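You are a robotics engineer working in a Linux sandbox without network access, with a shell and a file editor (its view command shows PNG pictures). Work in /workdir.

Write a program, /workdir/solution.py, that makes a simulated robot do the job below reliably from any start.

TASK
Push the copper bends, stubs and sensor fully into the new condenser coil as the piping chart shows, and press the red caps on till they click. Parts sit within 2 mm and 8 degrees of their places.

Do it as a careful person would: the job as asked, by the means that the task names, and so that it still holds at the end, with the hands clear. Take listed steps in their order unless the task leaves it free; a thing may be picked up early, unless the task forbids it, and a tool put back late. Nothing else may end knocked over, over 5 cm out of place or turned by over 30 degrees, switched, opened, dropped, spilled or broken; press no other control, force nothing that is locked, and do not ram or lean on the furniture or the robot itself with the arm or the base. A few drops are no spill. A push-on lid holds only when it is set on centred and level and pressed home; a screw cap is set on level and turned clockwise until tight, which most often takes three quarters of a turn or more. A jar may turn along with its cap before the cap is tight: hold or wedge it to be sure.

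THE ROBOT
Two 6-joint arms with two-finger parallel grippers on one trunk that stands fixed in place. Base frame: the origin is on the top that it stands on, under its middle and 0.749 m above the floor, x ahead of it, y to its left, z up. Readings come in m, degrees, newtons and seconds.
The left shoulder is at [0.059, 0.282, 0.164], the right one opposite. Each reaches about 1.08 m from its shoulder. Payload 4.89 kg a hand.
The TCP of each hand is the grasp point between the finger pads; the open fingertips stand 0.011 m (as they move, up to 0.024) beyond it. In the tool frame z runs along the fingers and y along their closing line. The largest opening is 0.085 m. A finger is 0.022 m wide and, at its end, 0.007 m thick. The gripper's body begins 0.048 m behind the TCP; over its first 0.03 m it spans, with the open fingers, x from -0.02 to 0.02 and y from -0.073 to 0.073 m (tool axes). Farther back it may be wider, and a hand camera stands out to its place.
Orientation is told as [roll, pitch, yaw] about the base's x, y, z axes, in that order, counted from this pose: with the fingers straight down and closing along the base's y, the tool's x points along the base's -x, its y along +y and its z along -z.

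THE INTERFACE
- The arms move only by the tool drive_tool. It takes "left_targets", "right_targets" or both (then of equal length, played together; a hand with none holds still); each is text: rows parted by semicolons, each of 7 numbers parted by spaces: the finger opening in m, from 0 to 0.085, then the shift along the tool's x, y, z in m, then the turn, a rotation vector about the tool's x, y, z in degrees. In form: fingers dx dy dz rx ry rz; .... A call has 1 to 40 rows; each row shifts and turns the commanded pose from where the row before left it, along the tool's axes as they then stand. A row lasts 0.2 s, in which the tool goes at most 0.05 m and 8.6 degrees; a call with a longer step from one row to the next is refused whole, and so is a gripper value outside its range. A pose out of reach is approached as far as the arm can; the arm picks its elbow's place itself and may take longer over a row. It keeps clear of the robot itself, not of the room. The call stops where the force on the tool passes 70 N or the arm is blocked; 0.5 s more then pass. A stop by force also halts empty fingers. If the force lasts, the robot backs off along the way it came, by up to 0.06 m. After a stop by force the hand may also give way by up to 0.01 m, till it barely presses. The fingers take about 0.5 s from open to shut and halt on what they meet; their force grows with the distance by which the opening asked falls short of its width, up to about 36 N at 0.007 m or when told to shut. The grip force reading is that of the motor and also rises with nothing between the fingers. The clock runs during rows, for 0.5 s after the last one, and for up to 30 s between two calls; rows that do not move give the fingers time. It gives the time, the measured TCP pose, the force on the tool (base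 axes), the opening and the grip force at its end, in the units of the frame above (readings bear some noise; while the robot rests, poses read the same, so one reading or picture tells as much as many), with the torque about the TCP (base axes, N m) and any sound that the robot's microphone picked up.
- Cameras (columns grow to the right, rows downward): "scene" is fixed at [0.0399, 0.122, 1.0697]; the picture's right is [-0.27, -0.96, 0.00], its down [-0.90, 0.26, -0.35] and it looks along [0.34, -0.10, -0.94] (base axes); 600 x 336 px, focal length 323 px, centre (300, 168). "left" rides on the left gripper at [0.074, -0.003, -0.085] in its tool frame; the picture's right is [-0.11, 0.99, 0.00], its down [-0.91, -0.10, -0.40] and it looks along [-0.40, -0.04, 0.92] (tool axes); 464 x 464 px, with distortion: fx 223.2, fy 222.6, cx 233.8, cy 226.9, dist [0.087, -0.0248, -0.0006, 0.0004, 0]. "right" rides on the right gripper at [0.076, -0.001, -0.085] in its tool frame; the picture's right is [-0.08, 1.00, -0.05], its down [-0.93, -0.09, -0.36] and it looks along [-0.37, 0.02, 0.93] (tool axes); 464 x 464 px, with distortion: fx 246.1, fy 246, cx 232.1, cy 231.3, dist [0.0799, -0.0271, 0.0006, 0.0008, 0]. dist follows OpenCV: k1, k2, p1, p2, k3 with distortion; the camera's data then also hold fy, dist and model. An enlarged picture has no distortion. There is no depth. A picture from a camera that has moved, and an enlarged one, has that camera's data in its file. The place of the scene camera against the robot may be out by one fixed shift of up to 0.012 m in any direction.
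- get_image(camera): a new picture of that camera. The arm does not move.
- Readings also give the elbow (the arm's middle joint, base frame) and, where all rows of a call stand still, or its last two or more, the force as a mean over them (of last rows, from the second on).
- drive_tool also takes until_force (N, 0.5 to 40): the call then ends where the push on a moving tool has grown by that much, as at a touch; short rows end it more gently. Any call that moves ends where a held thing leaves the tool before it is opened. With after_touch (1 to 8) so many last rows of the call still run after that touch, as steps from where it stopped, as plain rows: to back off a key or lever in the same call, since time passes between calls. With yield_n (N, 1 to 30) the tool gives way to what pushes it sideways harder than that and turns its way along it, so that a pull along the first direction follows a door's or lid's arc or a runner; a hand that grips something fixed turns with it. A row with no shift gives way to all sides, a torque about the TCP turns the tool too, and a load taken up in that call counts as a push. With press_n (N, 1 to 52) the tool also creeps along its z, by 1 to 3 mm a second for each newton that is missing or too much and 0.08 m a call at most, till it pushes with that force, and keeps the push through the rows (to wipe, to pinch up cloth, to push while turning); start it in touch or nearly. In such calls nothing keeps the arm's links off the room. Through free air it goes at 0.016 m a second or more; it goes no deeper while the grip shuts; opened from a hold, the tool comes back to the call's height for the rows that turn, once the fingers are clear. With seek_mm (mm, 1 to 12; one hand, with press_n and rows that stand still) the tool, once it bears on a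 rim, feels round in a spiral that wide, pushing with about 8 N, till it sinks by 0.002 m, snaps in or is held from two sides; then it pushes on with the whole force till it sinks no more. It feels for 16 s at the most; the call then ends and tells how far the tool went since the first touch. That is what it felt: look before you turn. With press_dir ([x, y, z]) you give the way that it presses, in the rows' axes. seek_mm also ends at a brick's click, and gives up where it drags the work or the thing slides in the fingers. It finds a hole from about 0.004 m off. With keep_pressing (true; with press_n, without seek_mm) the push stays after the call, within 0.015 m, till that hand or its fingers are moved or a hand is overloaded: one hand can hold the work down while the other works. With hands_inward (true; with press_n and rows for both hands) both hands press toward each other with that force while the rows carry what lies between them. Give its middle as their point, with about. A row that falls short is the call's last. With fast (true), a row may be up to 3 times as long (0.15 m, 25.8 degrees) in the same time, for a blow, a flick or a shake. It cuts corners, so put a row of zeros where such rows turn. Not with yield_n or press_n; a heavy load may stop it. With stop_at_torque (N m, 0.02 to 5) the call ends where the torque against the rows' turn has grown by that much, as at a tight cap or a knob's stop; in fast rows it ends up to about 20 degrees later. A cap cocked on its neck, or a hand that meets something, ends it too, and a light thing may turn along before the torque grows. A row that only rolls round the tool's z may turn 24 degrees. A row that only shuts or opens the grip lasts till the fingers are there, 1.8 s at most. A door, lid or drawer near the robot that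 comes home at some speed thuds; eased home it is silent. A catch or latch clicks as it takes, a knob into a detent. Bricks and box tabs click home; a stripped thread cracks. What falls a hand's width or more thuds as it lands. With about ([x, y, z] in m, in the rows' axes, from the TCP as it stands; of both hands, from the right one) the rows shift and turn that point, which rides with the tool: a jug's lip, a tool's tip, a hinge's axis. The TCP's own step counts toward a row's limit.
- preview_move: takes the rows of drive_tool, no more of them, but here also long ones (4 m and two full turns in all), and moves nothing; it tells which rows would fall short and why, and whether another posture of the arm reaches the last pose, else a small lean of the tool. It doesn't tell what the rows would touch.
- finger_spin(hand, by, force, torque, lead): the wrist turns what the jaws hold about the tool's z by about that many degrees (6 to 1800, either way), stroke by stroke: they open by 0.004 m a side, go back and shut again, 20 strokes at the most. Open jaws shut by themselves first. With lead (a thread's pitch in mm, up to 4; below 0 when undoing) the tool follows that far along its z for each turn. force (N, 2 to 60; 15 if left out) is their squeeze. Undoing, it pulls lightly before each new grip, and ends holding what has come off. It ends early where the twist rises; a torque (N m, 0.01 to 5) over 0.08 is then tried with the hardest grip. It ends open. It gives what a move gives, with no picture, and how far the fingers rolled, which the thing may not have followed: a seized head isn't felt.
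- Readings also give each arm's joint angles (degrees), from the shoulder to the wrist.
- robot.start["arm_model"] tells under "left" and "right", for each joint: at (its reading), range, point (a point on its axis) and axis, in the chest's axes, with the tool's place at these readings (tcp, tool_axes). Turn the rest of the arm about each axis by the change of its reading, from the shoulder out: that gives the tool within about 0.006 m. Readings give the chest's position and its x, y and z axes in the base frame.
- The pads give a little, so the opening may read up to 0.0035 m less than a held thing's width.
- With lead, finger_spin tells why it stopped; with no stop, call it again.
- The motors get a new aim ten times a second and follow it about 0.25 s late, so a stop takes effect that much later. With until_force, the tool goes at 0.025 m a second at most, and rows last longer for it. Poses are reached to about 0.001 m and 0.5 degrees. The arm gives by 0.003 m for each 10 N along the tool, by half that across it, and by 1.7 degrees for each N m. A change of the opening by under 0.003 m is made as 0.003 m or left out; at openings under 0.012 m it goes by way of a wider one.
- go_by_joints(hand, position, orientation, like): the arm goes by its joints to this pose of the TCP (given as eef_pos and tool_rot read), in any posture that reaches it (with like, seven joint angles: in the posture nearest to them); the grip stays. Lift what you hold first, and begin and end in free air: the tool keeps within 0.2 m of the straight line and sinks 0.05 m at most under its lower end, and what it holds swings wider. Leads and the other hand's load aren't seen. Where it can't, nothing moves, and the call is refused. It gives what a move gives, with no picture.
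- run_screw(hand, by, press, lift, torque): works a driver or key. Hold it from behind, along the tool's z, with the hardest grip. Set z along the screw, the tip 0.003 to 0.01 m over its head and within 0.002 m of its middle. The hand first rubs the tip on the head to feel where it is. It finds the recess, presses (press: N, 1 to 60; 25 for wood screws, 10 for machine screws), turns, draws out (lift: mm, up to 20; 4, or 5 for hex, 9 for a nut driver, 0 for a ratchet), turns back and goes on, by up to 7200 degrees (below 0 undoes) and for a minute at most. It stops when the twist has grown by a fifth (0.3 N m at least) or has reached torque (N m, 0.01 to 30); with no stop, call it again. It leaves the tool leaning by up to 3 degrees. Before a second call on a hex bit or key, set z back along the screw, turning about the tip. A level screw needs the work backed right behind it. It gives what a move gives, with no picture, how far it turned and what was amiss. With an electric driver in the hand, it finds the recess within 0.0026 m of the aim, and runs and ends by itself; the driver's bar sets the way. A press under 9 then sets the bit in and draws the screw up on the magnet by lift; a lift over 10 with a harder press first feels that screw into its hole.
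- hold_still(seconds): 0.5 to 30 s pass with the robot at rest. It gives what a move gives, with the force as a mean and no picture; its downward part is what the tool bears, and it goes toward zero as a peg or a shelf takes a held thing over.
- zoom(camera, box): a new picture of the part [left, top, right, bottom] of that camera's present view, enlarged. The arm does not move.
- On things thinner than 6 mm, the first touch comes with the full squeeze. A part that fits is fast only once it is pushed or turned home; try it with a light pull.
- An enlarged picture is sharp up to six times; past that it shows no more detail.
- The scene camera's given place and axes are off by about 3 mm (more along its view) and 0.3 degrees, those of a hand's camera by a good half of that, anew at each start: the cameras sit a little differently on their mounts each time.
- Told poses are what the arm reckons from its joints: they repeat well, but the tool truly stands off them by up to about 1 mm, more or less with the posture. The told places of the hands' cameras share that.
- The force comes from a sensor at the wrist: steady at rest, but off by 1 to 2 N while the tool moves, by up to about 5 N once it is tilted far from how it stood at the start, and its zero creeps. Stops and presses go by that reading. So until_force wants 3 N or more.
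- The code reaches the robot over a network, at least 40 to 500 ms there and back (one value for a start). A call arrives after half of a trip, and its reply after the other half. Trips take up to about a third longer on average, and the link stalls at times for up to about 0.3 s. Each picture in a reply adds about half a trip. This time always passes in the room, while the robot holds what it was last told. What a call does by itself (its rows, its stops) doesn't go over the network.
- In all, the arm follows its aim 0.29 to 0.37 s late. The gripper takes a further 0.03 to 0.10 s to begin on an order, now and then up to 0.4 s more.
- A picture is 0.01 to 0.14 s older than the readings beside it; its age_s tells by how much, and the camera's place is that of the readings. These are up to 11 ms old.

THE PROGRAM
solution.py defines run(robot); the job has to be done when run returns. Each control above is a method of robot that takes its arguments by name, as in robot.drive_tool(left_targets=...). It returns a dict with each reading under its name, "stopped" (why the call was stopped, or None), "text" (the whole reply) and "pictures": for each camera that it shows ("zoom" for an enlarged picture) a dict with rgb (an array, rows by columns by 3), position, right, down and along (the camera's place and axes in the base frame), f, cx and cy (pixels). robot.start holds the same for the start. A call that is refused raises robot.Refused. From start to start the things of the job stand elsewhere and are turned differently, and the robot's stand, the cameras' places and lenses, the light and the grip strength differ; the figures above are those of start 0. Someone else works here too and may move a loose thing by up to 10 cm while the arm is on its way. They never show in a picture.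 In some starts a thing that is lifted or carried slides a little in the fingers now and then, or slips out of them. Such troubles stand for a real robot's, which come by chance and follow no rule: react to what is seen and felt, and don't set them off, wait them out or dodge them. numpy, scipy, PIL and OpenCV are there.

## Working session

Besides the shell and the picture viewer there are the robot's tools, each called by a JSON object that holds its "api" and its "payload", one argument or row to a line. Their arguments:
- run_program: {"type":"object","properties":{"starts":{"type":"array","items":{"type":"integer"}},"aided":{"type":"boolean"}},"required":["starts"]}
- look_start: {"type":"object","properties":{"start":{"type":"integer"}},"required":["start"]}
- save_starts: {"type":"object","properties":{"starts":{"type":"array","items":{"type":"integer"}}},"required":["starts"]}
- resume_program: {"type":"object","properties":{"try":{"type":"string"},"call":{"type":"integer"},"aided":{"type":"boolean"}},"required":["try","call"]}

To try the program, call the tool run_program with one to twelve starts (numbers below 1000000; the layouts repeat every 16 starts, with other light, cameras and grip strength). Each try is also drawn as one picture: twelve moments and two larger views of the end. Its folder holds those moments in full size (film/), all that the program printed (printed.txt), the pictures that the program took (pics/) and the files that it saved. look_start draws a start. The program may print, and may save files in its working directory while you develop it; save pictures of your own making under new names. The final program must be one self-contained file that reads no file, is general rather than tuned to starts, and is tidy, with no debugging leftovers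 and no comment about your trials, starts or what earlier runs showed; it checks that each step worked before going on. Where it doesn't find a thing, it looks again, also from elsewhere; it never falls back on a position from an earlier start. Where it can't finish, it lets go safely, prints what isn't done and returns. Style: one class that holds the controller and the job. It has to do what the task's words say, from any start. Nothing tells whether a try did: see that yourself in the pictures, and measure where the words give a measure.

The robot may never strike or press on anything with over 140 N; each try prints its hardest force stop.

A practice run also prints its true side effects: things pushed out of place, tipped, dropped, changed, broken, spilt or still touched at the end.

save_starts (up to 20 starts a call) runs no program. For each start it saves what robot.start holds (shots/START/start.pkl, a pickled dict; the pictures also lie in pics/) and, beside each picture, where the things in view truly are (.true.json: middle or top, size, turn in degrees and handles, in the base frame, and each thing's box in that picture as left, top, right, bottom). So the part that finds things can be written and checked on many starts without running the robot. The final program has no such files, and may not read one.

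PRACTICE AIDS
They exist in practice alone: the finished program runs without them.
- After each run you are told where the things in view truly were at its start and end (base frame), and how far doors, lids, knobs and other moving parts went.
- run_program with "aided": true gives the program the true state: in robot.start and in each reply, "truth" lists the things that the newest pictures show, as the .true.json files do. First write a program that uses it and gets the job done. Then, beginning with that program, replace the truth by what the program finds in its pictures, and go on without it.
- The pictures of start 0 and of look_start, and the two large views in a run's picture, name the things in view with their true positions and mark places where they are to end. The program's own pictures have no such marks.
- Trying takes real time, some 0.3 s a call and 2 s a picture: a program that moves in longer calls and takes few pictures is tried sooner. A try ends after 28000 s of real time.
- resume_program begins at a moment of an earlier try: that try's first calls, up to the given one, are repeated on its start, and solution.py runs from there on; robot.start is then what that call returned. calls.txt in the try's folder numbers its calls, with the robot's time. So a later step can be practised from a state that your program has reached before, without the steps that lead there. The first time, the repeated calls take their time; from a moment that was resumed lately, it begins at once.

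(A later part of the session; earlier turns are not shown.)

```bash
cd /workdir/dev && sed -n 420,860p main.py
```

```text
    return cv2.resize(hit.astype(np.float32), (width, height))


def silhouette(rings, border):
    """The mask of a run of projected rings, and where its first pixel lies."""
    corner = np.floor(rings.min((0, 1))) - border
    mask = np.zeros((np.ceil(rings.max((0, 1))) - corner + border + 1).astype(int)[::-1], np.uint8)
    fine = np.round((rings - corner) * 16).astype(np.int32)
    for i in range(len(fine) - 1):
        cv2.fillConvexPoly(mask, cv2.convexHull(fine[i:i + 2].reshape(-1, 2)), 1, shift=4)
    return mask, corner


class CoilFitter:
    """Drives both arms and does the job. A step that does not work raises RuntimeError."""

    def __init__(self, robot):
        self.robot = robot
        self.state = robot.start
        self.aim = {hand: self.tool(hand) for hand in SIDE}
        self.gap = dict.fromkeys(SIDE, WIDE)
        self.trim = {hand: np.eye(4) for hand in SIDE}
        self.wood = {}
        self.lens = {hand: self.view_of(hand, robot.start["pictures"][hand]) for hand in SIDE}
        self.mount = {hand: inv(self.tool(hand)) @ self.lens[hand].camera for hand in SIDE}
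        self.pan_limit = dict.fromkeys(SIDE, JOINT_RANGE[0, 0])
        self.coil = {}
        self.work = np.eye(4)
        self.chart = None
        self.scale = 1.0
        self.slots = []
        self.parts = []
        self.held = None
        self.slides = {hand: [0.0] for hand in SIDE}
        self.worker = "right"
        self.surveys = 0
        self.surveyed = False
        self.clicks = 0
        self.mishaps = []
        self.tried = []
        self.random = np.random.default_rng(0)

    # ------------------------------------------------------------------ room to move

    def shape(self, kind):
        return shape(kind, self.scale)

    def screens(self):
        """What stands high enough to hide a part, apart from the arms."""
        solids = [boxes([((-0.11, -0.028, 0), (0.078, 0.028, 0.105)),
                         ((-0.055, -0.055, 0), (0.055, 0.055, 0.07))]),
                  rod((0, 0, 0.1), (-0.15, 0, 0.8), 0.025)]
        solids += [arm_base(hand) for hand in SIDE]
        if self.coil:
            solids += [moved(self.work, boxes(np.array(COIL_TOP) * self.scale)),
                       moved(self.work, boxes(TALL_FIXTURES))]
        else:
            solids.append(boxes([((0.56, -2, 0), (1, 2, 2)), ((0.35, -2, 0), (1, 2, 0.29))]))
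        if self.chart is not None:
            solids.append(moved(self.chart, boxes([((-0.003, -0.216, 0), (0.006, 0.216, 0.31))])))
        elif self.coil:
            solids.append(moved(self.work, boxes([((0.17, -0.4, 0), (0.4, 0.4, 0.12)),
                                                  ((0.22, -0.4, 0), (0.4, 0.4, 0.28))])))
        solids += [moved(self.work @ slot.pose, self.shape(slot.kind).solids)
                   for slot in self.slots if slot.filled]
        return np.vstack(solids)

    def low_fixtures(self):
        things = (((0, 0, 0), COIL_FOOT), ((-0.105, 0, 0), HOLDER),
                  ((0.0175, 0.305, 0), RACK), ((0.0175, -0.305, 0), RACK))
        return np.vstack([moved(self.work @ pose(place), boxes(np.array(corners) * self.scale))
                          for place, corners in things]
                         + [boxes([((-0.04, y - 0.1, -0.02), (0.162, y + 0.1, 0.004)) for y in (-0.42, 0.42)])])

    def bench(self):
        return boxes([((-1, -2, -1), (2, 2, self.work[2, 3]))])

    def obstacles(self, but=None):
        loose = [moved(part.pose, self.shape(part.kind).solids) for part in self.parts if part is not but]
        return np.vstack([self.screens(), self.low_fixtures()] + loose)

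    def arm_solids(self, hand):
        """The whole arm as it stands now; the last solid is its camera."""
        frames = arm_frames(hand, np.delete(self.state[hand + "_joint angles"], 2))
        return np.vstack([moved(frame, link) for frame, link in zip(frames, link_solids())]
                         + [moved(self.tool(hand), hand_solids(self.gap[hand]))])

    def clearance(self, hand, tool, gap, solids, floor=-0.001, load=None):
        """The arm's room among the solids, weighted by how much each part of it needs; -1 out of reach."""
        spheres = hand_balls(gap) if load is None else np.vstack([hand_balls(gap), load])
        lowest = (apply(tool, spheres[:, :3])[:, 2] - spheres[:, 3]).min() - self.work[2, 3]
        joints = joints_for(hand, tool) if lowest > floor else None
        if joints is None:
            return -1.0
        shoulder, elbow, wrist, _ = arm_frames(hand, joints)
        upper_arm = np.vstack([arm_base(hand), moved(shoulder, link_solids()[0])])
        forearm = padded(moved(elbow, link_solids()[1]), 0.007)
        solids = np.vstack([solids, parking(OTHER[hand], self.pan_limit[OTHER[hand]]).solids])
        return min(spacing(tool, spheres, np.vstack([solids, forearm])),
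                   spacing(elbow, link_balls()[1], solids),
                   spacing(wrist, link_balls()[2], np.vstack([solids, upper_arm, self.bench()])),
                   3 * spacing(tool, HAND_GUARD, upper_arm), 5 * lowest + 0.0025,
                   0.015 * min(ELBOW_LIMIT - joints[2], joints[0] - self.pan_limit[hand]))

    def load(self, hand):
        """What the hand carries, as spheres in the tool frame."""
        if self.held is None or hand != self.worker:
            return None
        return balls(moved(self.held.pose, self.shape(self.held.kind).solids))

    @staticmethod
    def sweep(hand, start, end):
        """Tool poses, a row apart, along the straight way between two sets of joint angles."""
        probe = [arm_frames(hand, joints)[3] for joints in np.linspace(start, end, 7)]
        steps = [inv(a) @ b for a, b in zip(probe, probe[1:])]
        rows = 6 * max(max(norm(step[:3, 3]) / 0.043, norm(turn_of(step)) / 7.8) for step in steps)
        return [arm_frames(hand, joints)[3] for joints in np.linspace(start, end, int(rows) + 2)[1:]]

    @staticmethod
    def effort(start, end):
        return norm((end - start) * [1.3, 1.2, 1.0, 0.5, 0.8, 0.6]) / 100

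    def route(self, hand, goal, detours=0):
        """The shortest clear way to the goal through raised poses and random detours, or None."""
        solids = np.vstack([self.obstacles(), padded(self.arm_solids(OTHER[hand]), ARMS_APART)])
        start, gap, load = self.aim[hand], self.gap[hand], self.load(hand)
        ends = [(end, self.clearance(hand, end, gap, solids, -1, load)) for end in (start, goal)]
        if joints_for(hand, start) is None or ends[1][1] <= 0:
            return None

        def clear(tool):
            need = min(room - 0.2 * abs(room) + 0.12 * norm(tool[:3, 3] - end[:3, 3]) for end, room in ends)
            return self.clearance(hand, tool, gap, solids, 0.02, load) > min(need, 0.025)

        stops = [raised(end, height) for end in (start, goal) for height in (0.06, 0.13, 0.22)]
        stops += [pose(np.array([x, y * SIDE[hand], 0.36]) - end[:3, 3]) @ end
                  for x, y in ((0.38, 0.2), (0.4, 0.5)) for end in (start, goal, DOWN)]
        stops += [pose(self.random.normal((0, 0, 0.05), 0.06)) @ end @ pose(turn=self.random.normal(0, 12, 3))
                  for end in (start, goal) * detours]
        nodes = [joints_for(hand, tool) for tool in [start, goal] + list(filter(clear, stops))]
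        ways, queue = {}, [(0.0, 0.0, 0, 0)]
        while queue and 1 not in ways:
            _, cost, node, before = heapq.heappop(queue)
            if node in ways:
                continue
            leg = self.sweep(hand, nodes[before], nodes[node]) if node else []
            if all(map(clear, leg)):
                ways[node] = ways.get(before, []) + leg
                for after, joints in enumerate(nodes):
                    total = cost + self.effort(nodes[node], joints) + 0.03
                    heapq.heappush(queue, (total + self.effort(joints, nodes[1]), total, after, node))
        return ways.get(1)

    # ------------------------------------------------------------------ moving

    def tool(self, hand):
        frame = pose(self.state[hand + "_eef_pos"])
        frame[:3, :3] = Rotation.from_euler("xyz", self.state[hand + "_tool_rot"], True).as_matrix()
        return frame @ DOWN

    def stands_at(self, hand, goal):
        miss = inv(goal) @ self.tool(hand)
        return norm(miss[:3, 3]) < 0.004 and norm(turn_of(miss)) < 2

    def drive(self, hand, rows, **options):
        """Plays rows of shifts and turns; tells whether the call was stopped."""
        text = "; ".join(" ".join(f"{v:.6f}" for v in (self.gap[hand], *row)) for row in rows)
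        try:
            self.state = self.robot.drive_tool(**{hand + "_targets": text}, **options)
        except self.robot.Refused as refusal:
            raise RuntimeError(f"a move was refused: {refusal}") from refusal
        heard = str(self.state.get("heard", ""))
        self.clicks += "snap" in heard or "click" in heard
        if self.held is not None and self.gap[self.worker] == 0:
            self.check_grip()
        return bool(self.state["stopped"])

    def follow(self, hand, way, step=0.048, **options):
        """Moves in straight lines through the poses; tells whether it got to the last."""
        poses = [self.aim[hand]]
        for goal in way:
            start, change = poses[-1], inv(poses[-1]) @ goal
            shift, turn = change[:3, 3], turn_of(change)
            count = int(max(norm(shift) / step, norm(turn) / 8.4)) + 1
            poses += [start @ pose(shift * i / count, turn * i / count) for i in range(1, count + 1)]
        steps = [inv(a) @ b for a, b in zip(poses, poses[1:])]
        rows = [(*change[:3, 3], *turn_of(change)) for change in steps]
        stopped = any(self.drive(hand, rows[i:i + 40], **options) for i in range(0, len(rows), 40))
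        if not (stopped or options or self.stands_at(hand, poses[-1])):
            stopped = self.drive(hand, np.zeros((1, 6)))
        arrived = not stopped and self.stands_at(hand, poses[-1])
        miss = inv(poses[-1]) @ self.tool(hand)
        share = 0.0 if options and not stopped else 0.3 if arrived else 1.0
        self.aim[hand] = poses[-1] @ pose(share * miss[:3, 3], share * turn_of(miss))
        return arrived

    def go(self, hand, *way, **options):
        if not self.follow(hand, way, **options):
            raise RuntimeError(f"the {hand} hand was held up")

    def back_off(self, hand, height, step=0.02):
        """Rises out of a touch, after which the arm's aim has to be read anew."""
        goal = raised(self.aim[hand], height)
        self.follow(hand, [goal], step)
        if self.state["stopped"]:
            self.follow(hand, [goal], step, until_force=20)
        self.aim[hand] = self.tool(hand)

    def travel(self, hand, goal, onward=()):
        """Goes round all obstacles. Parks the other arm if it is in the way, here or onward."""
        other, way = padded(self.arm_solids(OTHER[hand]), ARMS_APART), None
        if all(self.clearance(hand, tool, self.gap[hand], other, -1) > 0 for tool in onward):
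            way = self.route(hand, goal) or self.route(hand, goal, 8)
        if way is None:
            self.park(OTHER[hand])
            way = self.route(hand, goal) or self.route(hand, goal, 25)
        if way is None:
            raise RuntimeError(f"the {hand} hand has no clear way")
        self.go(hand, *way)

    def park(self, hand):
        """Takes the arm out of the work, if there is a way."""
        goal = parking(hand, self.pan_limit[hand]).tool
        if not self.stands_at(hand, goal):
            way = self.route(hand, goal) or self.route(hand, goal, 25)
            if way is not None:
                self.go(hand, *way)

    def set_gap(self, hand, gap):
        gap = round(min(gap, WIDE), 3)
        if gap != self.gap[hand]:
            self.gap[hand] = gap
            self.drive(hand, np.zeros((2, 6)))

    def force(self, hand):
        return self.state[hand + "_wrist_force"][2]

    def press(self, hand, force):
        """Bears down until the wrist reads this force, aiming inwards as far as the arm yields outwards."""
        inwards = unit((apply(MIRROR[hand], SHOULDER) - self.aim[hand][:3, 3]) * [1, 1, 0])
        way = (0.18 * inwards - [0, 0, 1]) @ self.aim[hand][:3, :3]
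        lowest = self.tool(hand)[2, 3] - 0.015
        for gain in (0.75, 1, 1, 1, 1, 1, 1, 1):
            missing = force - self.force(hand)
            if missing < 2 or self.tool(hand)[2, 3] < lowest:
                break
            count = int(missing / 7) + 1
            if self.drive(hand, [(*gain * ARM_YIELD * missing / count * way, 0, 0, 0)] * count + [np.zeros(6)]):
                break
        self.aim[hand] = self.tool(hand)
        return self.aim[hand][2, 3]

    def feel_down(self, hand, goal, force):
        """Creeps to the goal or until it meets something; gives the height left to go."""
        self.follow(hand, [goal], 0.0012, until_force=force)
        return self.tool(hand)[2, 3] - goal[2, 3]

    def easiest(self, hand, choices, gap, room, test=None):
        """Of (cost, pose) choices, the cheapest to get to that leaves this much room."""
        now, solids, ranked = joints_for(hand, self.aim[hand]), self.obstacles(), []
        for cost, tool in choices:
            joints = joints_for(hand, tool)
            if joints is not None and now is not None:
                ranked.append((cost + self.effort(now, joints), tool))
        for _, tool in sorted(ranked, key=lambda choice: choice[0]):
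            if self.clearance(hand, tool, gap, solids) > room and (test is None or test(tool)):
                return tool
        raise RuntimeError(f"the {hand} hand has no room there")

    def visit(self, hand, frame, yaw=0.0, pitch=0.0):
        """Takes the open hand to a viewpoint, or as near to it as there is room; False if it cannot."""
        offsets = grid((0, 0.04, 0.08, 0.14), np.arange(4) * 0.05 * SIDE[hand], (0, 0.03, 0.06)).reshape(-1, 3)
        choices = [(8 * abs(offset).sum(), frame @ pose(offset, (0, 100 * offset[0], 0)) @ downward((0, 0, 0), yaw, pitch))
                   for offset in offsets]
        try:
            self.set_gap(hand, WIDE)
            self.travel(hand, self.easiest(hand, choices, WIDE, 0.02))
            return True
        except RuntimeError:
            return False

    # ------------------------------------------------------------------ taking pictures

    def view_of(self, hand, picture):
        camera = pose(picture["position"])
        axes = np.array([picture["right"], picture["down"], picture["along"]]).T
        camera[:3, :3] = Rotation.from_matrix(axes).as_matrix()
        return SimpleNamespace(
            rgb=np.asarray(picture["rgb"]), camera=camera @ self.trim[hand],
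            focal=np.array([picture["f"], picture.get("fy", picture["f"])]),
            centre=np.array([picture["cx"], picture["cy"]]) - 0.5, dist=picture.get("dist", (0, 0)))

    def look(self, hand, point=None, radius=0.06):
        """A picture by the hand's camera, whole or enlarged round a point."""
        if point is None:
            return self.view_of(hand, self.robot.get_image(camera=hand)["pictures"][hand])
        lens = self.lens[hand]
        lens.camera, size = self.tool(hand) @ self.mount[hand], np.array(lens.rgb.shape[1::-1])
        half = int(np.clip(radius * pixels_per_metre(lens, point), size.min() / 12 + 1, size.min() / 2))
        middle = np.clip(project(lens, point), half, size - half).astype(int)
        box = [int(v) for v in (*(middle - half), *(middle + half))]
        return self.view_of(hand, self.robot.zoom(camera=hand, box=box)["pictures"]["zoom"])

    @staticmethod
    def mark_colours(view, point, backdrop):
        """Maps copper, red and blue things about as far off as the point. Warmth is red over green."""
        detail = pixels_per_metre(view, point)
        log = np.log(blurred(view.rgb, 0.7 if detail < 1500 else 1.2) + 8)
        view.warmth, yellow = log[..., 0] - log[..., 1], log[..., 1] - log[..., 2]
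        window = np.ones((int(0.012 * detail) * 2 + 1,) * 2, np.uint8)
        ground = cv2.morphologyEx(cv2.medianBlur(view.warmth, 5), cv2.MORPH_OPEN, window)
        view.ground, view.light = np.maximum(ground, backdrop), log.mean(2)
        view.warm = ramp(view.warmth - view.ground, 0.04, 0.14)
        view.red = ramp(view.warmth - yellow, 0.15, 0.35)
        view.blue = ramp(-view.warmth - yellow, 0.05, 0.35)

    def mark_parts(self, view, point, backdrop):
        """Marks the colours, with a tube's gleams and dark bore, but without the coil's blue foot."""
        self.mark_colours(view, point, backdrop)
        detail = pixels_per_metre(view, point)

        def shaped(image, operation, radius):
            return cv2.morphologyEx(image, operation, disc(radius * detail))

        core = shaped(ramp(view.warm, 0.3, 1), cv2.MORPH_OPEN, 0.0005)
        gleam = ramp(shaped(shaped(view.light, cv2.MORPH_OPEN, 0.0005), cv2.MORPH_TOPHAT, 0.005), 0.2, 0.35)
        gleam *= shaped(core, cv2.MORPH_DILATE, 0.0025) * (1 - view.blue)
        added = np.maximum(shaped(np.maximum(core, gleam), cv2.MORPH_CLOSE, 0.0045) - view.warm, 0)
        view.warm += added
        view.warmth += added * np.maximum(view.ground + 0.2 - view.warmth, 0)
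        view.red = shaped(view.red, cv2.MORPH_DILATE, 0.0007)
        plate = shown(view, moved(self.work, boxes(np.array(COIL_FOOT) * self.scale, 0.002))) > 0
        tint = blurred(view.rgb[..., 2], 1) - blurred(view.rgb[..., 0], 1)
        paint = tint[plate & (view.blue * view.seen > 0.5)]
        if len(paint):
            view.blue[plate] *= ramp(tint[plate] / np.percentile(paint, 70), 1.3, 1.7)

    @staticmethod
    def colour_map(view, colour):
        """How much each pixel looks like this colour; copper and red may pass for each other."""
        if colour == "blue":
            return view.blue
        return view.warm * (0.6 + 0.4 * (view.red if colour == "red" else 1 - view.red))

    def bench_warmth(self, views):
        """The warmth of the wood round the coil. It differs by camera, and between whole and enlarged views."""
        spots = apply(self.work, grid((-0.1, -0.08, 0.08, 0.1, 0.12), np.linspace(-0.2, 0.2, 41), 0))
        colours = np.vstack([sample(blurred(view.rgb, 2), project(view, spots)) for view in views])
        log = np.log(colours[colours[..., 0] > 1.1 * colours[..., 2] + 15] + 8)
        return np.median(log[:, 0] - log[:, 1]) if len(log) else 0.15

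    def look_down(self, hand, point, radius=None):
        """A picture of the bench, with its parts and what is hidden in it marked."""
        view = self.look(hand) if radius is None else self.look(hand, point, radius)
        arms = np.vstack([self.arm_solids(hand)[:-1], self.arm_solids(OTHER[hand])])
        view.seen = ramp(shown(view, np.vstack([self.screens(), padded(arms, 0.002)])), 0.5, 0)
        self.mark_parts(view, point, self.wood[hand, "whole" if radius is None else "zoom"])
        return view

    def vantage(self, hand, point, earlier):
        """A tool pose with a free, slanting view of the point from a new side."""
        choices, solids = [], self.screens()
        for yaw, pitch, right, down in itertools.product(range(0, 360, 30), (0, -15, 20),
                                                         (-0.4, 0, 0.4), (-0.4, -0.1)):
            tool = downward((0, 0, 0), yaw, pitch)
            camera = tool @ self.mount[hand]
            sight = camera[:3, :3] @ unit(np.array([right, down, 1]))
            apart = min([math.degrees(math.acos(min(sight @ unit(point - view.camera[:3, 3]), 1)))
                         for view in earlier] + [55])
            cost = abs(math.degrees(math.acos(-sight[2])) - 35) / 15 + (55 - apart) / 8 + abs(pitch) / 60
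            cost += self.random.uniform(0, 2 * self.failures(point))
            choices += [(cost + 10 * far, pose(point - far * sight - camera[:3, 3]) @ tool)
                        for far in (0.25, 0.32, 0.42)]
        around = point + grid((-0.004, 0.004), (-0.004, 0.004), (-0.015, 0.025)).reshape(-1, 3)

        def free(tool):
            eye = (tool @ self.mount[hand])[:3, 3]
            upper_arm = moved(arm_frames(hand, joints_for(hand, tool))[0], link_solids()[0])
            return not crossed(eye, around - eye, np.vstack([solids, upper_arm])).any()

        return self.easiest(hand, choices, self.gap[hand], 0.025, free)

    # ------------------------------------------------------------------ the coil and its chart

    @staticmethod
    def spot_coil(view):
        """x, y, z, yaw and scale of the coil from the pattern of its tube ends, or None."""
        plane = grid(np.arange(0.08, 0.65, 0.0015), np.arange(-0.4, 0.4, 0.0015) + view.camera[1, 3],
                     RIM_HEIGHT)
        log = np.log(blurred(view.rgb, 0.8) + 8)
        warmth = sample(log[..., 0] - log[..., 1], project(view, plane))
        spots = blurred(warmth, 4.5) - blurred(warmth, 8)
        spots = plane[(spots == cv2.dilate(spots, np.ones((13, 13)))) & (spots > 0.015)][:, :2]
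        tree, spots, holes = cKDTree(spots), spots @ [1, 1j], HOLES[:, :2] @ [1, 1j]
        margins = grid((-0.028, 0.028), np.linspace(-0.186, 0.186, 49)).reshape(-1, 2) @ [1, 1j]
        tint, fits = log[..., 0] - log[..., 2] - 1, []
        for first, second in itertools.permutations(spots, 2):
            factor = (second - first) / (holes[10] - holes[1])
            if 0.88 < abs(factor) < 1.12 and factor.real > 0:
                laid = first + factor * (holes - holes[1])
                miss, match = tree.query(np.c_[laid.real, laid.imag])
                good = miss < 0.006
                if good.sum() >= 20:
                    factor, middle = np.polyfit(holes[good], spots[match][good], 1)
                    plate = middle + factor * margins
                    plate = np.c_[plate.real, plate.imag, np.full(len(plate), COIL_TOP[0][1][2])]
                    fits.append((sample(tint, project(view, plate)).mean() - good.sum() / 100, good.sum(), factor, middle))
        _, count, factor, middle = min(fits, key=lambda fit: fit[0], default=(0, 0, 0, 0))
        if count < 23:
            return None
        return np.array([middle.real, middle.imag, RIM_HEIGHT, np.angle(factor, True), abs(factor)])

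    @staticmethod
    def rim_points(coil, radius):
        """Points round all the rims, and their outward directions."""
        around = np.linspace(0, 2 * np.pi, 20, endpoint=False)
        spokes = np.tile(np.c_[np.cos(around), np.sin(around), 0 * around], (24, 1))
        frame = pose(coil[:3], (0, 0, coil[3]))
        points = (np.repeat(HOLES * [1, 1, 0], 20, 0) + radius * spokes) * coil[4]
        return apply(frame, points), spokes @ frame[:3, :3].T

    def rim_edges(self, view, camera, coil, radius, reach):
        """Where the view shows rims against the end plate: their numbers, pixels and normals."""
        points, spokes = self.rim_points(coil, radius)
        slant = (camera[:3, 3] - points) / (camera[2, 3] - coil[2])
        pixels = project(view, points, camera)
        inside = ((pixels > 10) & (pixels < np.array(view.rgb.shape[1::-1]) - 10)).all(1)
        offsets = np.linspace(-reach, reach, 41)
        lines = project(view, points[:, None] + spokes[:, None] * offsets[:, None], camera)
        colours = sample(blurred(view.rgb, 0.8), lines)
        fall = -np.gradient(colours[..., 0] - colours[..., 2], axis=1) * np.exp(-(offsets / reach) ** 2 / 2)
        peak = fall.argmax(1)
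        use = inside & ((slant * spokes).sum(1) < 0.08) & (norm(slant, axis=1) < 1.25)
        if use.sum() < 20:
            raise RuntimeError("the coil is out of view")
        use = np.flatnonzero(use & (peak % 40 > 0) & (fall.max(1) > 0.4 * np.median(fall.max(1)[use])))
        along = unit(project(view, points + np.cross([0, 0, 1e-3], spokes), camera) - pixels)
        return use, lines[use, peak[use]], along[use, ::-1] * [1, -1]

    def fit_coil(self, views, coil, rim_height=None):
        """Fits the coil, and the camera's error on its mount, to the rims in several views."""
```

```bash
cd /workdir/dev && sed -n 860,1300p main.py
```

```text
        """Fits the coil, and the camera's error on its mount, to the rims in several views."""
        prior = np.r_[coil, RIM_RADIUS, np.zeros(6)]
        spread = np.r_[0.02, 0.02, 0.01, 3, 0.03, 0.0002, [0.002] * 3, [0.2] * 3]
        values = prior.copy()
        if rim_height is not None:
            prior[2], spread[2] = rim_height, 0.0001

        def misses(trial, edges):
            points = self.rim_points(trial, trial[5])[0]
            trim = pose(trial[6:9], trial[9:])
            off = [((found - project(view, points[use], view.camera @ trim)) * normals).sum(1)
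                   for view, (use, found, normals) in zip(views, edges)]
            return np.r_[0.3 * np.arcsinh(np.concatenate(off) / 0.5), (trial - prior) / spread]

        for reach in (0.005, 0.004, 0.003, 0.002, 0.0012, 0.0012):
            trim = pose(values[6:9], values[9:])
            edges = [self.rim_edges(view, view.camera @ trim, values, values[5], reach) for view in views]
            result = least_squares(misses, values, x_scale=spread, args=(edges,), max_nfev=12)
            values = result.x
        if np.median(abs(result.fun)) > 0.3:
            raise RuntimeError("the coil's tube ends do not fit the pictures")
        return values[:5], pose(values[6:9], values[9:])

    def place_coil(self, hand, coil):
        self.scale = float(coil[4])
        self.work = self.coil[hand] = pose(coil[:3] - [0, 0, RIM_HEIGHT * coil[4]], (0, 0, coil[3]))
        finished = moved(self.work, boxes(np.array(FITTED_PARTS) * self.scale))
        self.pan_limit = {either: pan_limit(either, finished) for either in SIDE}

    def find_coil(self):
        for hand, x, y in (("right", 0.33, -0.08), ("right", 0.36, -0.2), ("left", 0.33, 0.05),
                           ("left", 0.42, -0.08), ("right", 0.42, -0.32), ("left", 0.3, 0.2)):
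            if self.visit(hand, pose((x, y, 0.37))):
                view = self.look(hand)
                coil = self.spot_coil(view)
                if coil is not None:
                    self.visit(hand, pose((x, coil[1] + np.copysign(0.12, coil[1] - y), 0.36)))
                    return self.fit_coil([view, self.look(hand)], coil)[0]
        raise RuntimeError("the coil was not found")

    def calibrate(self, hand, coil):
        """Measures the coil as this arm reckons it: by views from all round, and by a touch."""
        frame, side, views, wide = raised(self.work, RIM_HEIGHT * self.scale), SIDE[hand], [], []
        for y, height, yaw, radius in ((0.12, 0.09, 0, 0.07), (0, 0.14, 80, 0.11), (0, 0.14, -30, 0.11),
                                       (0, 0.14, -140, 0.11), (0, 0.25, -60, 0.19), (-0.12, 0.09, 0, 0.07)):
            if self.visit(hand, frame @ pose((0.04 * (y != 0), y * side, height)), yaw * side):
                views.append(self.look(hand, apply(frame, (0, y * side, 0)), radius))
                wide += [self.look(hand)] if len(views) == 3 else []
        if len(views) < 3:
            raise RuntimeError(f"the {hand} hand cannot get over the coil")
        self.place_coil(hand, self.fit_coil(views, coil)[0])
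        self.wood[hand, "zoom"] = self.bench_warmth(views)
        self.wood[hand, "whole"] = self.bench_warmth(wide)
        self.set_gap(hand, 0)
        over_rims = [(30 * abs(hole[1]), self.work @ downward(hole * self.scale + [0, 0, fingertip(0) + 0.03]))
                     for hole in HOLES]
        above = self.easiest(hand, over_rims, 0, 0.025)
        self.travel(hand, above, [raised(above, -0.03)])
        zero = self.force(hand)
        self.go(hand, raised(above, -0.022), until_force=8)
        if self.feel_down(hand, raised(above, -0.04), 5) < 0.002:
            raise RuntimeError("the coil was not felt where it is seen")
        rim_height = self.press(hand, zero + 11) - fingertip(0)
        self.back_off(hand, 0.05)
        coil, self.trim[hand] = self.fit_coil(views, coil, rim_height)
        self.place_coil(hand, coil)
        return coil

    def locate_chart(self, view):
        """The chart's pose and a function that gives the colours at places on its diagram."""
        picture = blurred(view.rgb, 0.8)
        log = np.log(picture + 8)
        vivid = ramp(log.max(2) - log.min(2), 0.3, 0.7)
        lean = pose(turn=(0, 30, 0))

        def pixels(places, boards):
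            flat = apply(lean, np.c_[0 * places[:, 0], places[:, 1], places[:, 0] + 0.196])
            x, y, yaw, size = np.atleast_2d(boards).T[..., None]
            foot = x + 1j * y + size * np.exp(1j * np.radians(yaw)) * (flat[:, :2] @ [1, 1j])
            return project(view, apply(self.work, np.dstack([foot.real, foot.imag, size * flat[:, 2]])))

        bars = grid(-0.08, (np.arange(-2, 3)[:, None] * 0.079 + [-0.03, 0, 0.03]).ravel())
        inked = np.vstack([HOLES[:, :2], WELL[:2], bars])
        blank = np.vstack([grid((-0.095, -0.064, -0.028, 0.028), np.linspace(-0.17, 0.17, 8)).reshape(-1, 2),
                           grid((-0.08, -0.013, 0.013), (-0.2, 0.2)).reshape(-1, 2),
                           grid(-0.08, np.arange(-1.5, 2) * 0.079)])

        def mismatch(boards, image):
            return sample(image, pixels(blank, boards)).mean(1) - sample(image, pixels(inked, boards)).mean(1)

        boards = grid(np.arange(0.12, 0.27, 0.008), np.arange(-0.2, 0.2, 0.008), np.arange(-12, 13, 4.0),
                      (0.97, 1.0, 1.03)).reshape(-1, 4)
        soft, steps = blurred(vivid, 2.5), np.vstack([np.zeros(4), np.diag([0.005, 0.005, 2, 0.015])])
        rough = np.concatenate([mismatch(some, soft) for some in np.array_split(boards, 10)])
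        best = min((minimize(lambda b: mismatch(b, soft)[0], board, method="Nelder-Mead",
                             options={"initial_simplex": board + steps})
                    for board in boards[np.argsort(rough)[:8]]), key=lambda result: result.fun).x
        paper = np.median(sample(picture, pixels(blank, best))[0], 0) + 1
        frame = self.work @ pose((*best[:2], 0), (0, 0, best[2])) @ lean
        return frame, lambda places: sample(picture, pixels(places, best))[0] / paper

    @staticmethod
    def decode_chart(colours_at):
        """The (kind, holes) that the diagram shows, or None if they do not add up."""
        def tints(places):
            log = np.log(colours_at(places) + 0.05)
            return log - log.mean(1, keepdims=True)

        kinds = ("short", "tall", "necked", "collared", None)
        legend = np.vstack([tints(grid(-0.08, np.arange(2, -2, -1) * 0.079)), np.zeros(3)])

        def read(places):
            return [kinds[i] for i in norm(tints(places)[:, None] - legend, axis=2).argmin(1)]

        marks = read(HOLES)
        found = [(kind, (i,)) for i, kind in enumerate(marks) if kind in ("necked", "collared")]
        for i, j in itertools.combinations(range(24), 2):
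            kind = marks[i]
            if kind == marks[j] and abs(norm(HOLES[i] - HOLES[j]) - SPAN.get(kind, 0)) < 0.001:
                line = read(np.linspace(HOLES[i], HOLES[j], 15))
                if line[7] is not None and line.count(None) <= 2:
                    found.append((kind, (i, j)))
        return found if sorted(i for _, holes in found for i in holes) == list(range(24)) else None

    def read_chart(self):
        for (x, y, pitch), hand in itertools.product(((0, 0, -38), (0.04, 0.1, -35), (0.03, -0.1, -35)), SIDE):
            if self.visit(hand, self.work @ pose((x, y, 0.34)), 0, pitch):
                frame, colours_at = self.locate_chart(self.look(hand))
                plan = self.decode_chart(colours_at)
                if plan:
                    break
        else:
            raise RuntimeError("the piping chart could not be read")
        self.chart = frame
        for kind, holes in plan:
            ends = HOLES[list(holes)]
            label = "-".join(("front ", "back ")[i // 12] + str(i % 12 + 1) for i in holes)
            self.add_slot(kind, label, ends.mean(0), np.angle((ends[-1] - ends[0]) @ [1, 1j, 0], True))
            if kind == "collared":
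                self.add_slot("cap", label, ends[0] + [0, 0, HEIGHT[kind] - DEPTH[kind]])
        self.add_slot("sensor", "the well", WELL)

    def add_slot(self, kind, label, mouth, yaw=0.0):
        seat = pose((mouth - [0, 0, DEPTH[kind]]) * self.scale, (0, 0, yaw))
        self.slots.append(SimpleNamespace(kind=kind, label=label, pose=seat, filled=False, home=False))

    def seat(self, hand, slot):
        """The pose of the part that sits home in this slot, as this arm reckons it."""
        return self.coil[hand] @ slot.pose

    def open_slots(self, kind):
        """The empty slots of this kind under which all that belongs there is home."""
        def under(low, high):
            return (norm((low.pose - high.pose)[:2, 3]) < 0.005
                    and (low.kind, high.kind) in (("short", "tall"), ("collared", "cap")))

        return [slot for slot in self.slots if slot.kind == kind and not slot.filled
                and all(low.home for low in self.slots if under(low, slot))]

    # ------------------------------------------------------------------ seeing the parts

    def laid(self, kind, rotation):
        """The pose of a part so turned that touches the ground, its middle above the origin."""
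        frame = rotation @ pose(-self.shape(kind).middle)
        return raised(frame, -apply(frame, self.shape(kind).rings)[..., 2].min())

    def stances(self, kind, step=15):
        """The poses in which a part can stand or lie on the bench."""
        turns = [(0, yaw) for yaw in range(0, 180, step)] if kind in SPAN else [(0, 0), (180, 0)]
        turns += [(90, yaw) for yaw in range(0, 360, step)]
        return [self.laid(kind, pose(turn=(0, 0, yaw)) @ pose(turn=(tilt, 0, 0))) for tilt, yaw in turns]

    def match(self, guesses, shifts, views):
        """For each group of shifts, a few shifted (kind, pose) that cover most of their colour."""
        centre = np.mean([apply(frame, self.shape(kind).middle) for kind, frame in guesses], 0)
        cells, scores = grid(np.arange(-54, 55), np.arange(-54, 55))[..., ::-1], 0
        for view in views:
            origin, cell = project(view, centre), 0.0015 * pixels_per_metre(view, centre)
            votes = {colour: sample(blurred((2.4 * self.colour_map(view, colour) - 1) * view.seen, cell / 2),
                                    origin + cell * cells) for colour in ("copper", "red", "blue")}
            offsets, rows = (project(view, centre + shifts) - origin) / cell, []
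            for kind, frame in guesses:
                rows.append(0)
                for colour, rings in self.shape(kind).pieces.items():
                    rings = project(view, apply(frame, rings[:, ::2]))
                    mask, corner = silhouette((rings - origin) / cell * 3, 2)
                    mask = cv2.blur(mask.astype(np.float32), (3, 3))[::3, ::3]
                    cover = cv2.filter2D(votes[colour], -1, mask, anchor=(0, 0), borderType=cv2.BORDER_CONSTANT)
                    rows[-1] += sample(cover, offsets + corner / 3 + 54)
            scores = scores + np.array(rows)
        found = []
        for group, table in zip(shifts, scores.swapaxes(0, 1)):
            found += varied((guesses[i][0], pose(group[table[i].argmax()]) @ guesses[i][1])
                            for i in np.argsort(-table.max(1)))
        return found

    def outline(self, kind, frame, view):
        """Points of the part on its outline in this view, and the outline's normals there."""
        body = self.shape(kind)
        cell = pixels_per_metre(view, frame[:3, 3]) / 3000
        mask, corner = silhouette(project(view, apply(frame, body.rings)) / cell, 2)
        line = max(cv2.findContours(mask, cv2.RETR_EXTERNAL, cv2.CHAIN_APPROX_NONE)[0], key=len)[:, 0]
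        normals = unit(np.roll(line, -4, 0) - np.roll(line, 4, 0))[::3, ::-1] * [-1, 1]
        tree = cKDTree(project(view, apply(frame, body.skin)) / cell - corner)
        return body.skin[tree.query(line[::3] + 3 * normals)[1]], normals

    def edges(self, kind, frame, view, reach):
        """For visible outline points: how far out the picture's edge lies, and how plain it is."""
        points, normals = self.outline(kind, frame, view)
        normals = normals * pixels_per_metre(view, frame[:3, 3])
        pixels, offsets = project(view, apply(frame, points)), np.linspace(-reach, reach, 31)
        lines = pixels[:, None] + normals[:, None] * offsets[:, None]
        step = 0.0005 * normals[:, None]
        fall = sample(view.warmth, lines - step) - sample(view.warmth, lines + step)
        if kind == "sensor":
            fall[points[:, 2] > 0.02105 * self.scale] *= -1
        fall *= np.exp(-(offsets / reach) ** 2 / 2)
        seen = np.minimum(sample(view.seen, pixels + 0.0015 * normals), sample(view.seen, pixels)) > 0.5
        plain = ramp(fall.max(1), 0.03, 0.12) * (fall.argmax(1) % 30 > 0)
        return points[seen], normals[seen], offsets[fall.argmax(1)][seen], plain[seen]

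    def refine(self, kind, frame, views, spread):
        """Pulls a pose onto the edges in the views, as far as spread (shift, turn) makes likely."""
        pivot, change = pose(apply(frame, self.shape(kind).middle)), np.zeros(6)

        def changed(amounts):
            return pivot @ pose(*(amounts * spread).reshape(2, 3)) @ inv(pivot) @ frame

        for reach in (0.004, 0.003, 0.0025, 0.002, 0.0015, 0.0012):
            rows, wanted = [np.eye(6)], [-change]
            nudged = [changed(change + 0.01 * axis) for axis in np.vstack([np.zeros(6), np.eye(6)])]
            for view in views:
                points, normals, off, plain = self.edges(kind, nudged[0], view, reach)
                out = np.array([(project(view, apply(trial, points)) * normals).sum(1) for trial in nudged])
                weight = np.sqrt(plain / (1 + (3 * off / reach) ** 2) ** 2) / 0.001
                rows.append(((out[1:] - out[0]) * 100 * weight / (normals ** 2).sum(1)).T)
                wanted.append(off * weight)
            change = change + np.linalg.lstsq(np.vstack(rows), np.concatenate(wanted), rcond=None)[0]
        return changed(change)

    def agreement(self, kind, frame, views):
        """From 0 to 1: how well the part's colours fill its silhouette and end there."""
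        inside, union, body = 0.0, 1.0, self.shape(kind)
        for view in views:
            cell = pixels_per_metre(view, frame[:3, 3]) / 2000
            mask, corner = silhouette(project(view, apply(frame, body.rings)) / cell, 14)
            pixels = (np.indices(mask.shape)[::-1].transpose(1, 2, 0) + corner) * cell
            seen = sample(view.seen, pixels)
            colour = np.max([sample(self.colour_map(view, name), pixels) for name in body.pieces], 0) * seen
            inside += (colour * mask).sum()
            union += (np.maximum(seen, 0.1) * mask + colour * (1 - mask)).sum()
        return inside / union

    def sharpness(self, kind, frame, views):
        """The share of the part's visible outline that lies on an edge in the views."""
        found = [self.edges(kind, frame, view, 0.002)[2:] for view in views]
        off, plain = (np.concatenate(values) for values in zip(*found))
        return (plain * ramp(abs(off), 0.0012, 0.0005)).sum() / (len(off) + 10)

    def fits(self, guesses, shifts, views, spread):
        """The likeliest of these guesses, each refined and rated by how well it explains close views."""
        found = []
        for kind, frame in self.match(guesses, shifts, views):
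            frame = self.refine(kind, frame, views, np.array(spread))
            quality = math.sqrt(self.agreement(kind, frame, views) * self.sharpness(kind, frame, views))
            found.append(SimpleNamespace(kind=kind, pose=frame, quality=quality))
        return found

    def resting_guesses(self, point, reach, leaning=False):
        """The ways in which any part may rest near the point, and its shifts at several heights."""
        foot, near = pose((*point[:2], self.work[2, 3])), np.arange(-reach, reach, 0.0015)
        guesses = [(kind, foot @ stance) for kind in HEIGHT for stance in self.stances(kind)]
        if leaning:
            turns = Rotation.from_quat(self.random.normal(size=(500, 4))).as_rotvec(degrees=True)
            guesses = [(kind, foot @ self.laid(kind, pose(turn=turn)))
                       for kind in HEIGHT for turn in (turns if kind in SPAN else turns[:150])]
        return guesses, grid(near, near, (0, 0.004, 0.008, 0.016)).reshape(-1, 4, 3).swapaxes(0, 1)

    def fit_resting(self, point, views):
        """The part that close views show at the point; rather one that rests on something."""
        supports = np.vstack([self.low_fixtures(), self.bench()])

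        def merit(fit):
            afloat = abs(distances(apply(fit.pose, self.shape(fit.kind).skin), supports).min())
            return fit.quality - 0.12 * ramp(afloat, 0.0012, 0.004) - 3 * norm((self.middle(fit) - point)[:2])

        found = []
        for leaning in (False, True):
            if max(map(merit, found), default=0) < 0.7:
                found += self.fits(*self.resting_guesses(point, 0.03, leaning), views,
                                   (0.005, 0.005, 0.002, 5 + 10 * leaning, 5 + 10 * leaning, 15))
        best = max(found, key=merit)
        if best.kind == "cap" and sum(self.cap_vote(best, view) for view in views) < 0:
            best.pose = best.pose @ pose(2 * self.shape("cap").middle, (180, 0, 0))
        return best

    def cap_vote(self, cap, view):
        """Above zero if the view bears out which end of the cap is its mouth, darker than its rim."""
        facing = unit(view.camera[:3, 3] - self.middle(cap)) @ cap.pose[:3, 2]
        ring = self.shape("cap").rings[0]
        end = cap.pose @ pose(2 * self.shape("cap").middle * (facing > 0))
        inner, rim = (project(view, apply(end, share * ring)) for share in (0.4, 0.8))
        hollow = ramp(abs(np.median(sample(view.light, rim)) - sample(view.light, inner)).mean(), 0.05, 0.25)
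        return (0.5 - hollow) * facing ** 3 * sample(view.seen, rim).min()

    def find_parts(self, views):
        """The loose parts on which overlapping views of the bench agree, taken off them one by one."""
        space = apply(self.work, grid(np.arange(-0.33, 0.385, 0.003), np.arange(-0.62, 0.6, 0.003),
                                      (0.008, 0.018, 0.03, 0.042, 0.054)))
        pixels = [project(view, space) for view in views]
        count = np.maximum(sum(sample(view.seen, where) for view, where in zip(views, pixels)), 1.4)
        parts, searched = [], set()
        for _ in range(3):
            votes = sum(sample(np.maximum(view.warm, view.blue) * view.seen, where)
                        for view, where in zip(views, pixels))
            solid = cv2.dilate(((votes / count).max(2) > 0.6).astype(np.uint8), np.ones((3, 3)))
            _, _, stats, middles = cv2.connectedComponentsWithStats(solid)
            spots = {(round(row), round(column), 1)
                     for column, row in middles[(stats[:, 4] > 12) & (stats[:, 2:4].max(1) < 60)]}
            for spot in sorted(spots - searched):
                part = self.sight(space[spot], views)
                if part and all(norm(self.middle(part) - self.middle(other)) > 0.014 for other in parts):
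                    parts.append(part)
                    for view in views:
                        self.rub_out(part, view)
            searched |= spots
        return parts

    def sight(self, point, views):
        """The part that the nearest of these distant views show at or beside the point, or None."""
        views = [view for view in views if sample(view.seen, project(view, point[None]))[0] > 0.5]
        views = sorted(views, key=lambda view: norm(view.camera[:3, 3] - point))[:4]
        guesses, shifts = self.resting_guesses(point, 0.036)
        shifts = shifts.reshape(1, -1, 3) * np.array([[[0.3, 0.3, 1]], [[1, 1, 1]]])
        best, most = None, 0.25
        for kind, frame in self.match(guesses, shifts, views) if views else []:
            quality = self.agreement(kind, frame, views)
            part = SimpleNamespace(kind=kind, pose=frame, quality=quality, examined=False)
            merit = quality - 6 * norm((self.middle(part) - point)[:2])
            if merit > most:
                best, most = part, merit
        return best

    def rub_out(self, part, view):
        rings = np.round(project(view, apply(part.pose, self.shape(part.kind).rings))).astype(np.int32)
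        for image, i in itertools.product((view.warm, view.blue), range(len(rings) - 1)):
            hull = cv2.convexHull(rings[i:i + 2].reshape(-1, 2))
            cv2.polylines(cv2.fillConvexPoly(image, hull, 0), [hull], True, 0, 3)

    def middle(self, part):
        return apply(part.pose, self.shape(part.kind).middle)

    def survey(self):
        """Looks over the whole bench, each time from somewhat different places."""
        shift = (0.0, -0.05, 0.04)[self.surveys % 3]
        self.surveys += 1
        views = []
        for hand in (self.worker, OTHER[self.worker]):
            for x, y in ((0.0, 0.09), (0.2, 0.09), (0.2, 0.28), (0.0, 0.28), (0.0, 0.46), (0.2, 0.46)):
                spot = self.work @ pose((x + shift, (y + shift / 2) * SIDE[hand], 0))
                if self.visit(hand, raised(spot, 0.33)):
                    views.append(self.look_down(hand, spot[:3, 3]))
        if len(views) < 2:
            raise RuntimeError("the bench could not be looked over")
        self.parts, self.surveyed = self.find_parts(views), True

    def examine(self, hand, part):
        """Settles a part's kind and pose by close views from two or three sides."""
        views, point = [], self.middle(part)
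        for _ in range(3):
            self.travel(hand, self.vantage(hand, point, views))
            views.append(self.look_down(hand, point, 0.06))
            if len(views) > 1:
                fit = self.fit_resting(point, views)
                if fit.quality > 0.7 and abs(fit.pose[2, 2]) > 0.95:
                    break
        if fit.quality < 0.3 and part.quality > 0.45:
            raise self.missing(f"the {NAME[part.kind]} is gone on a closer look")
        if fit.quality < 0.5:
            part.quality = 0
            raise RuntimeError(f"what looked like a {NAME[part.kind]} is none on a closer look")
        part.kind, part.pose, part.quality, part.examined = fit.kind, fit.pose, fit.quality, True

    def missing(self, message):
        """The error for a part that is not where it was thought to be; it calls for a new survey."""
        self.surveyed = False
        return RuntimeError(message)

    def look_at_held(self, hand):
        """The other hand's picture of this one's fingers, placed in the tool frame by their outline."""
        point = np.array([0, 0, 0.03])
        view = self.look(OTHER[hand], apply(self.tool(hand), point))
        view.camera = inv(self.tool(hand)) @ self.coil[hand] @ inv(self.coil[OTHER[hand]]) @ view.camera
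        self.mark_colours(view, point, min(self.wood[OTHER[hand], "zoom"], 0.15))
        coloured = np.maximum(view.warm, view.blue)
        dark = ramp(np.percentile(view.light, 70) - view.light, 0.3, 0.5)
        view.seen = 1 - dark * (1 - coloured)
        eye, cells = view.camera[:3, 3], grid(np.arange(-25, 105), np.arange(-170, 171)) * 0.0003
        plane = cells @ np.array([[0, 0, 1], unit(np.cross(eye, [0, 0, 1]))])
        fingers = crossed(eye, plane[:, 20:-20] - eye, finger_solids(self.state[hand + "_opening"]))
        votes = sample((2 * dark - 1) * (1 - coloured), project(view, plane))
        score = cv2.matchTemplate(votes, 2 * fingers.astype(np.float32) - 1, cv2.TM_CCORR)
        view.camera = pose(plane[0, 20] - plane[0, blurred(score, 1.5).argmax()]) @ view.camera
        return view

    def fit_held(self, views):
        """The part in the fingers, which may have slid and swung between the pads."""
        pinch, near = pose((0, 0, 0.018)), np.arange(-0.012, 0.0125, 0.001)
        guesses = [(self.held.kind, pinch @ pose(turn=(0, swing, 0)) @ inv(pinch) @ self.held.pose)
                   for swing in range(-48, 49, 8)]
        found = self.fits(guesses, grid(near, 0, near).reshape(1, -1, 3), views,
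                          (0.004, 0.0005, 0.004, 2, 10, 2))
        return max(found, key=lambda fit: fit.quality)

    def measure_held(self, hand):
        """Shows the part to the other hand, which measures how it sits in the fingers."""
        watcher, side, held = OTHER[hand], SIDE[hand], self.held
        beside = downward((0, -side * 0.34, -0.005), 90 * side, -64)
        offsets = grid((0, -0.04, 0.04), side * np.arange(-0.08, 0.25, 0.04), (0, 0.04)).reshape(-1, 3)
        posts = [(25 * abs(offset).sum(), self.work @ pose(offset + [0.12, side * 0.04, 0.24]) @ beside)
                 for offset in offsets]
        self.set_gap(watcher, WIDE)
        post, views, yaws = self.easiest(watcher, posts, WIDE, 0.015), [], (35, -35, 145, -145)
        for _ in range(2):
            show = self.easiest(hand, [(0, post @ inv(beside) @ downward((0, 0, 0), yaw)) for yaw in yaws], 0, 0.02)
            for either, goal in ((watcher, post), (hand, show)) * 2:
                if not self.stands_at(either, goal):
                    self.travel(either, goal)
            views.append(self.look_at_held(hand))
            yaw = turn_of(inv(self.work) @ show @ DOWN)[2]
            yaws = (-yaw, 180 - yaw)
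        fit = self.fit_held(views)
        if fit.quality < 0.5:
            raise RuntimeError(f"the {NAME[held.kind]} is not seen well in the fingers")
        # A slide along the fingers that shows at every pick is really a difference between the arms.
        if not held.measured:
            self.slides[hand].append((self.middle(fit) - self.middle(held))[2])
        held.pose, held.measured = raised(fit.pose, -np.median(self.slides[hand])), True

    # ------------------------------------------------------------------ choosing grips
```

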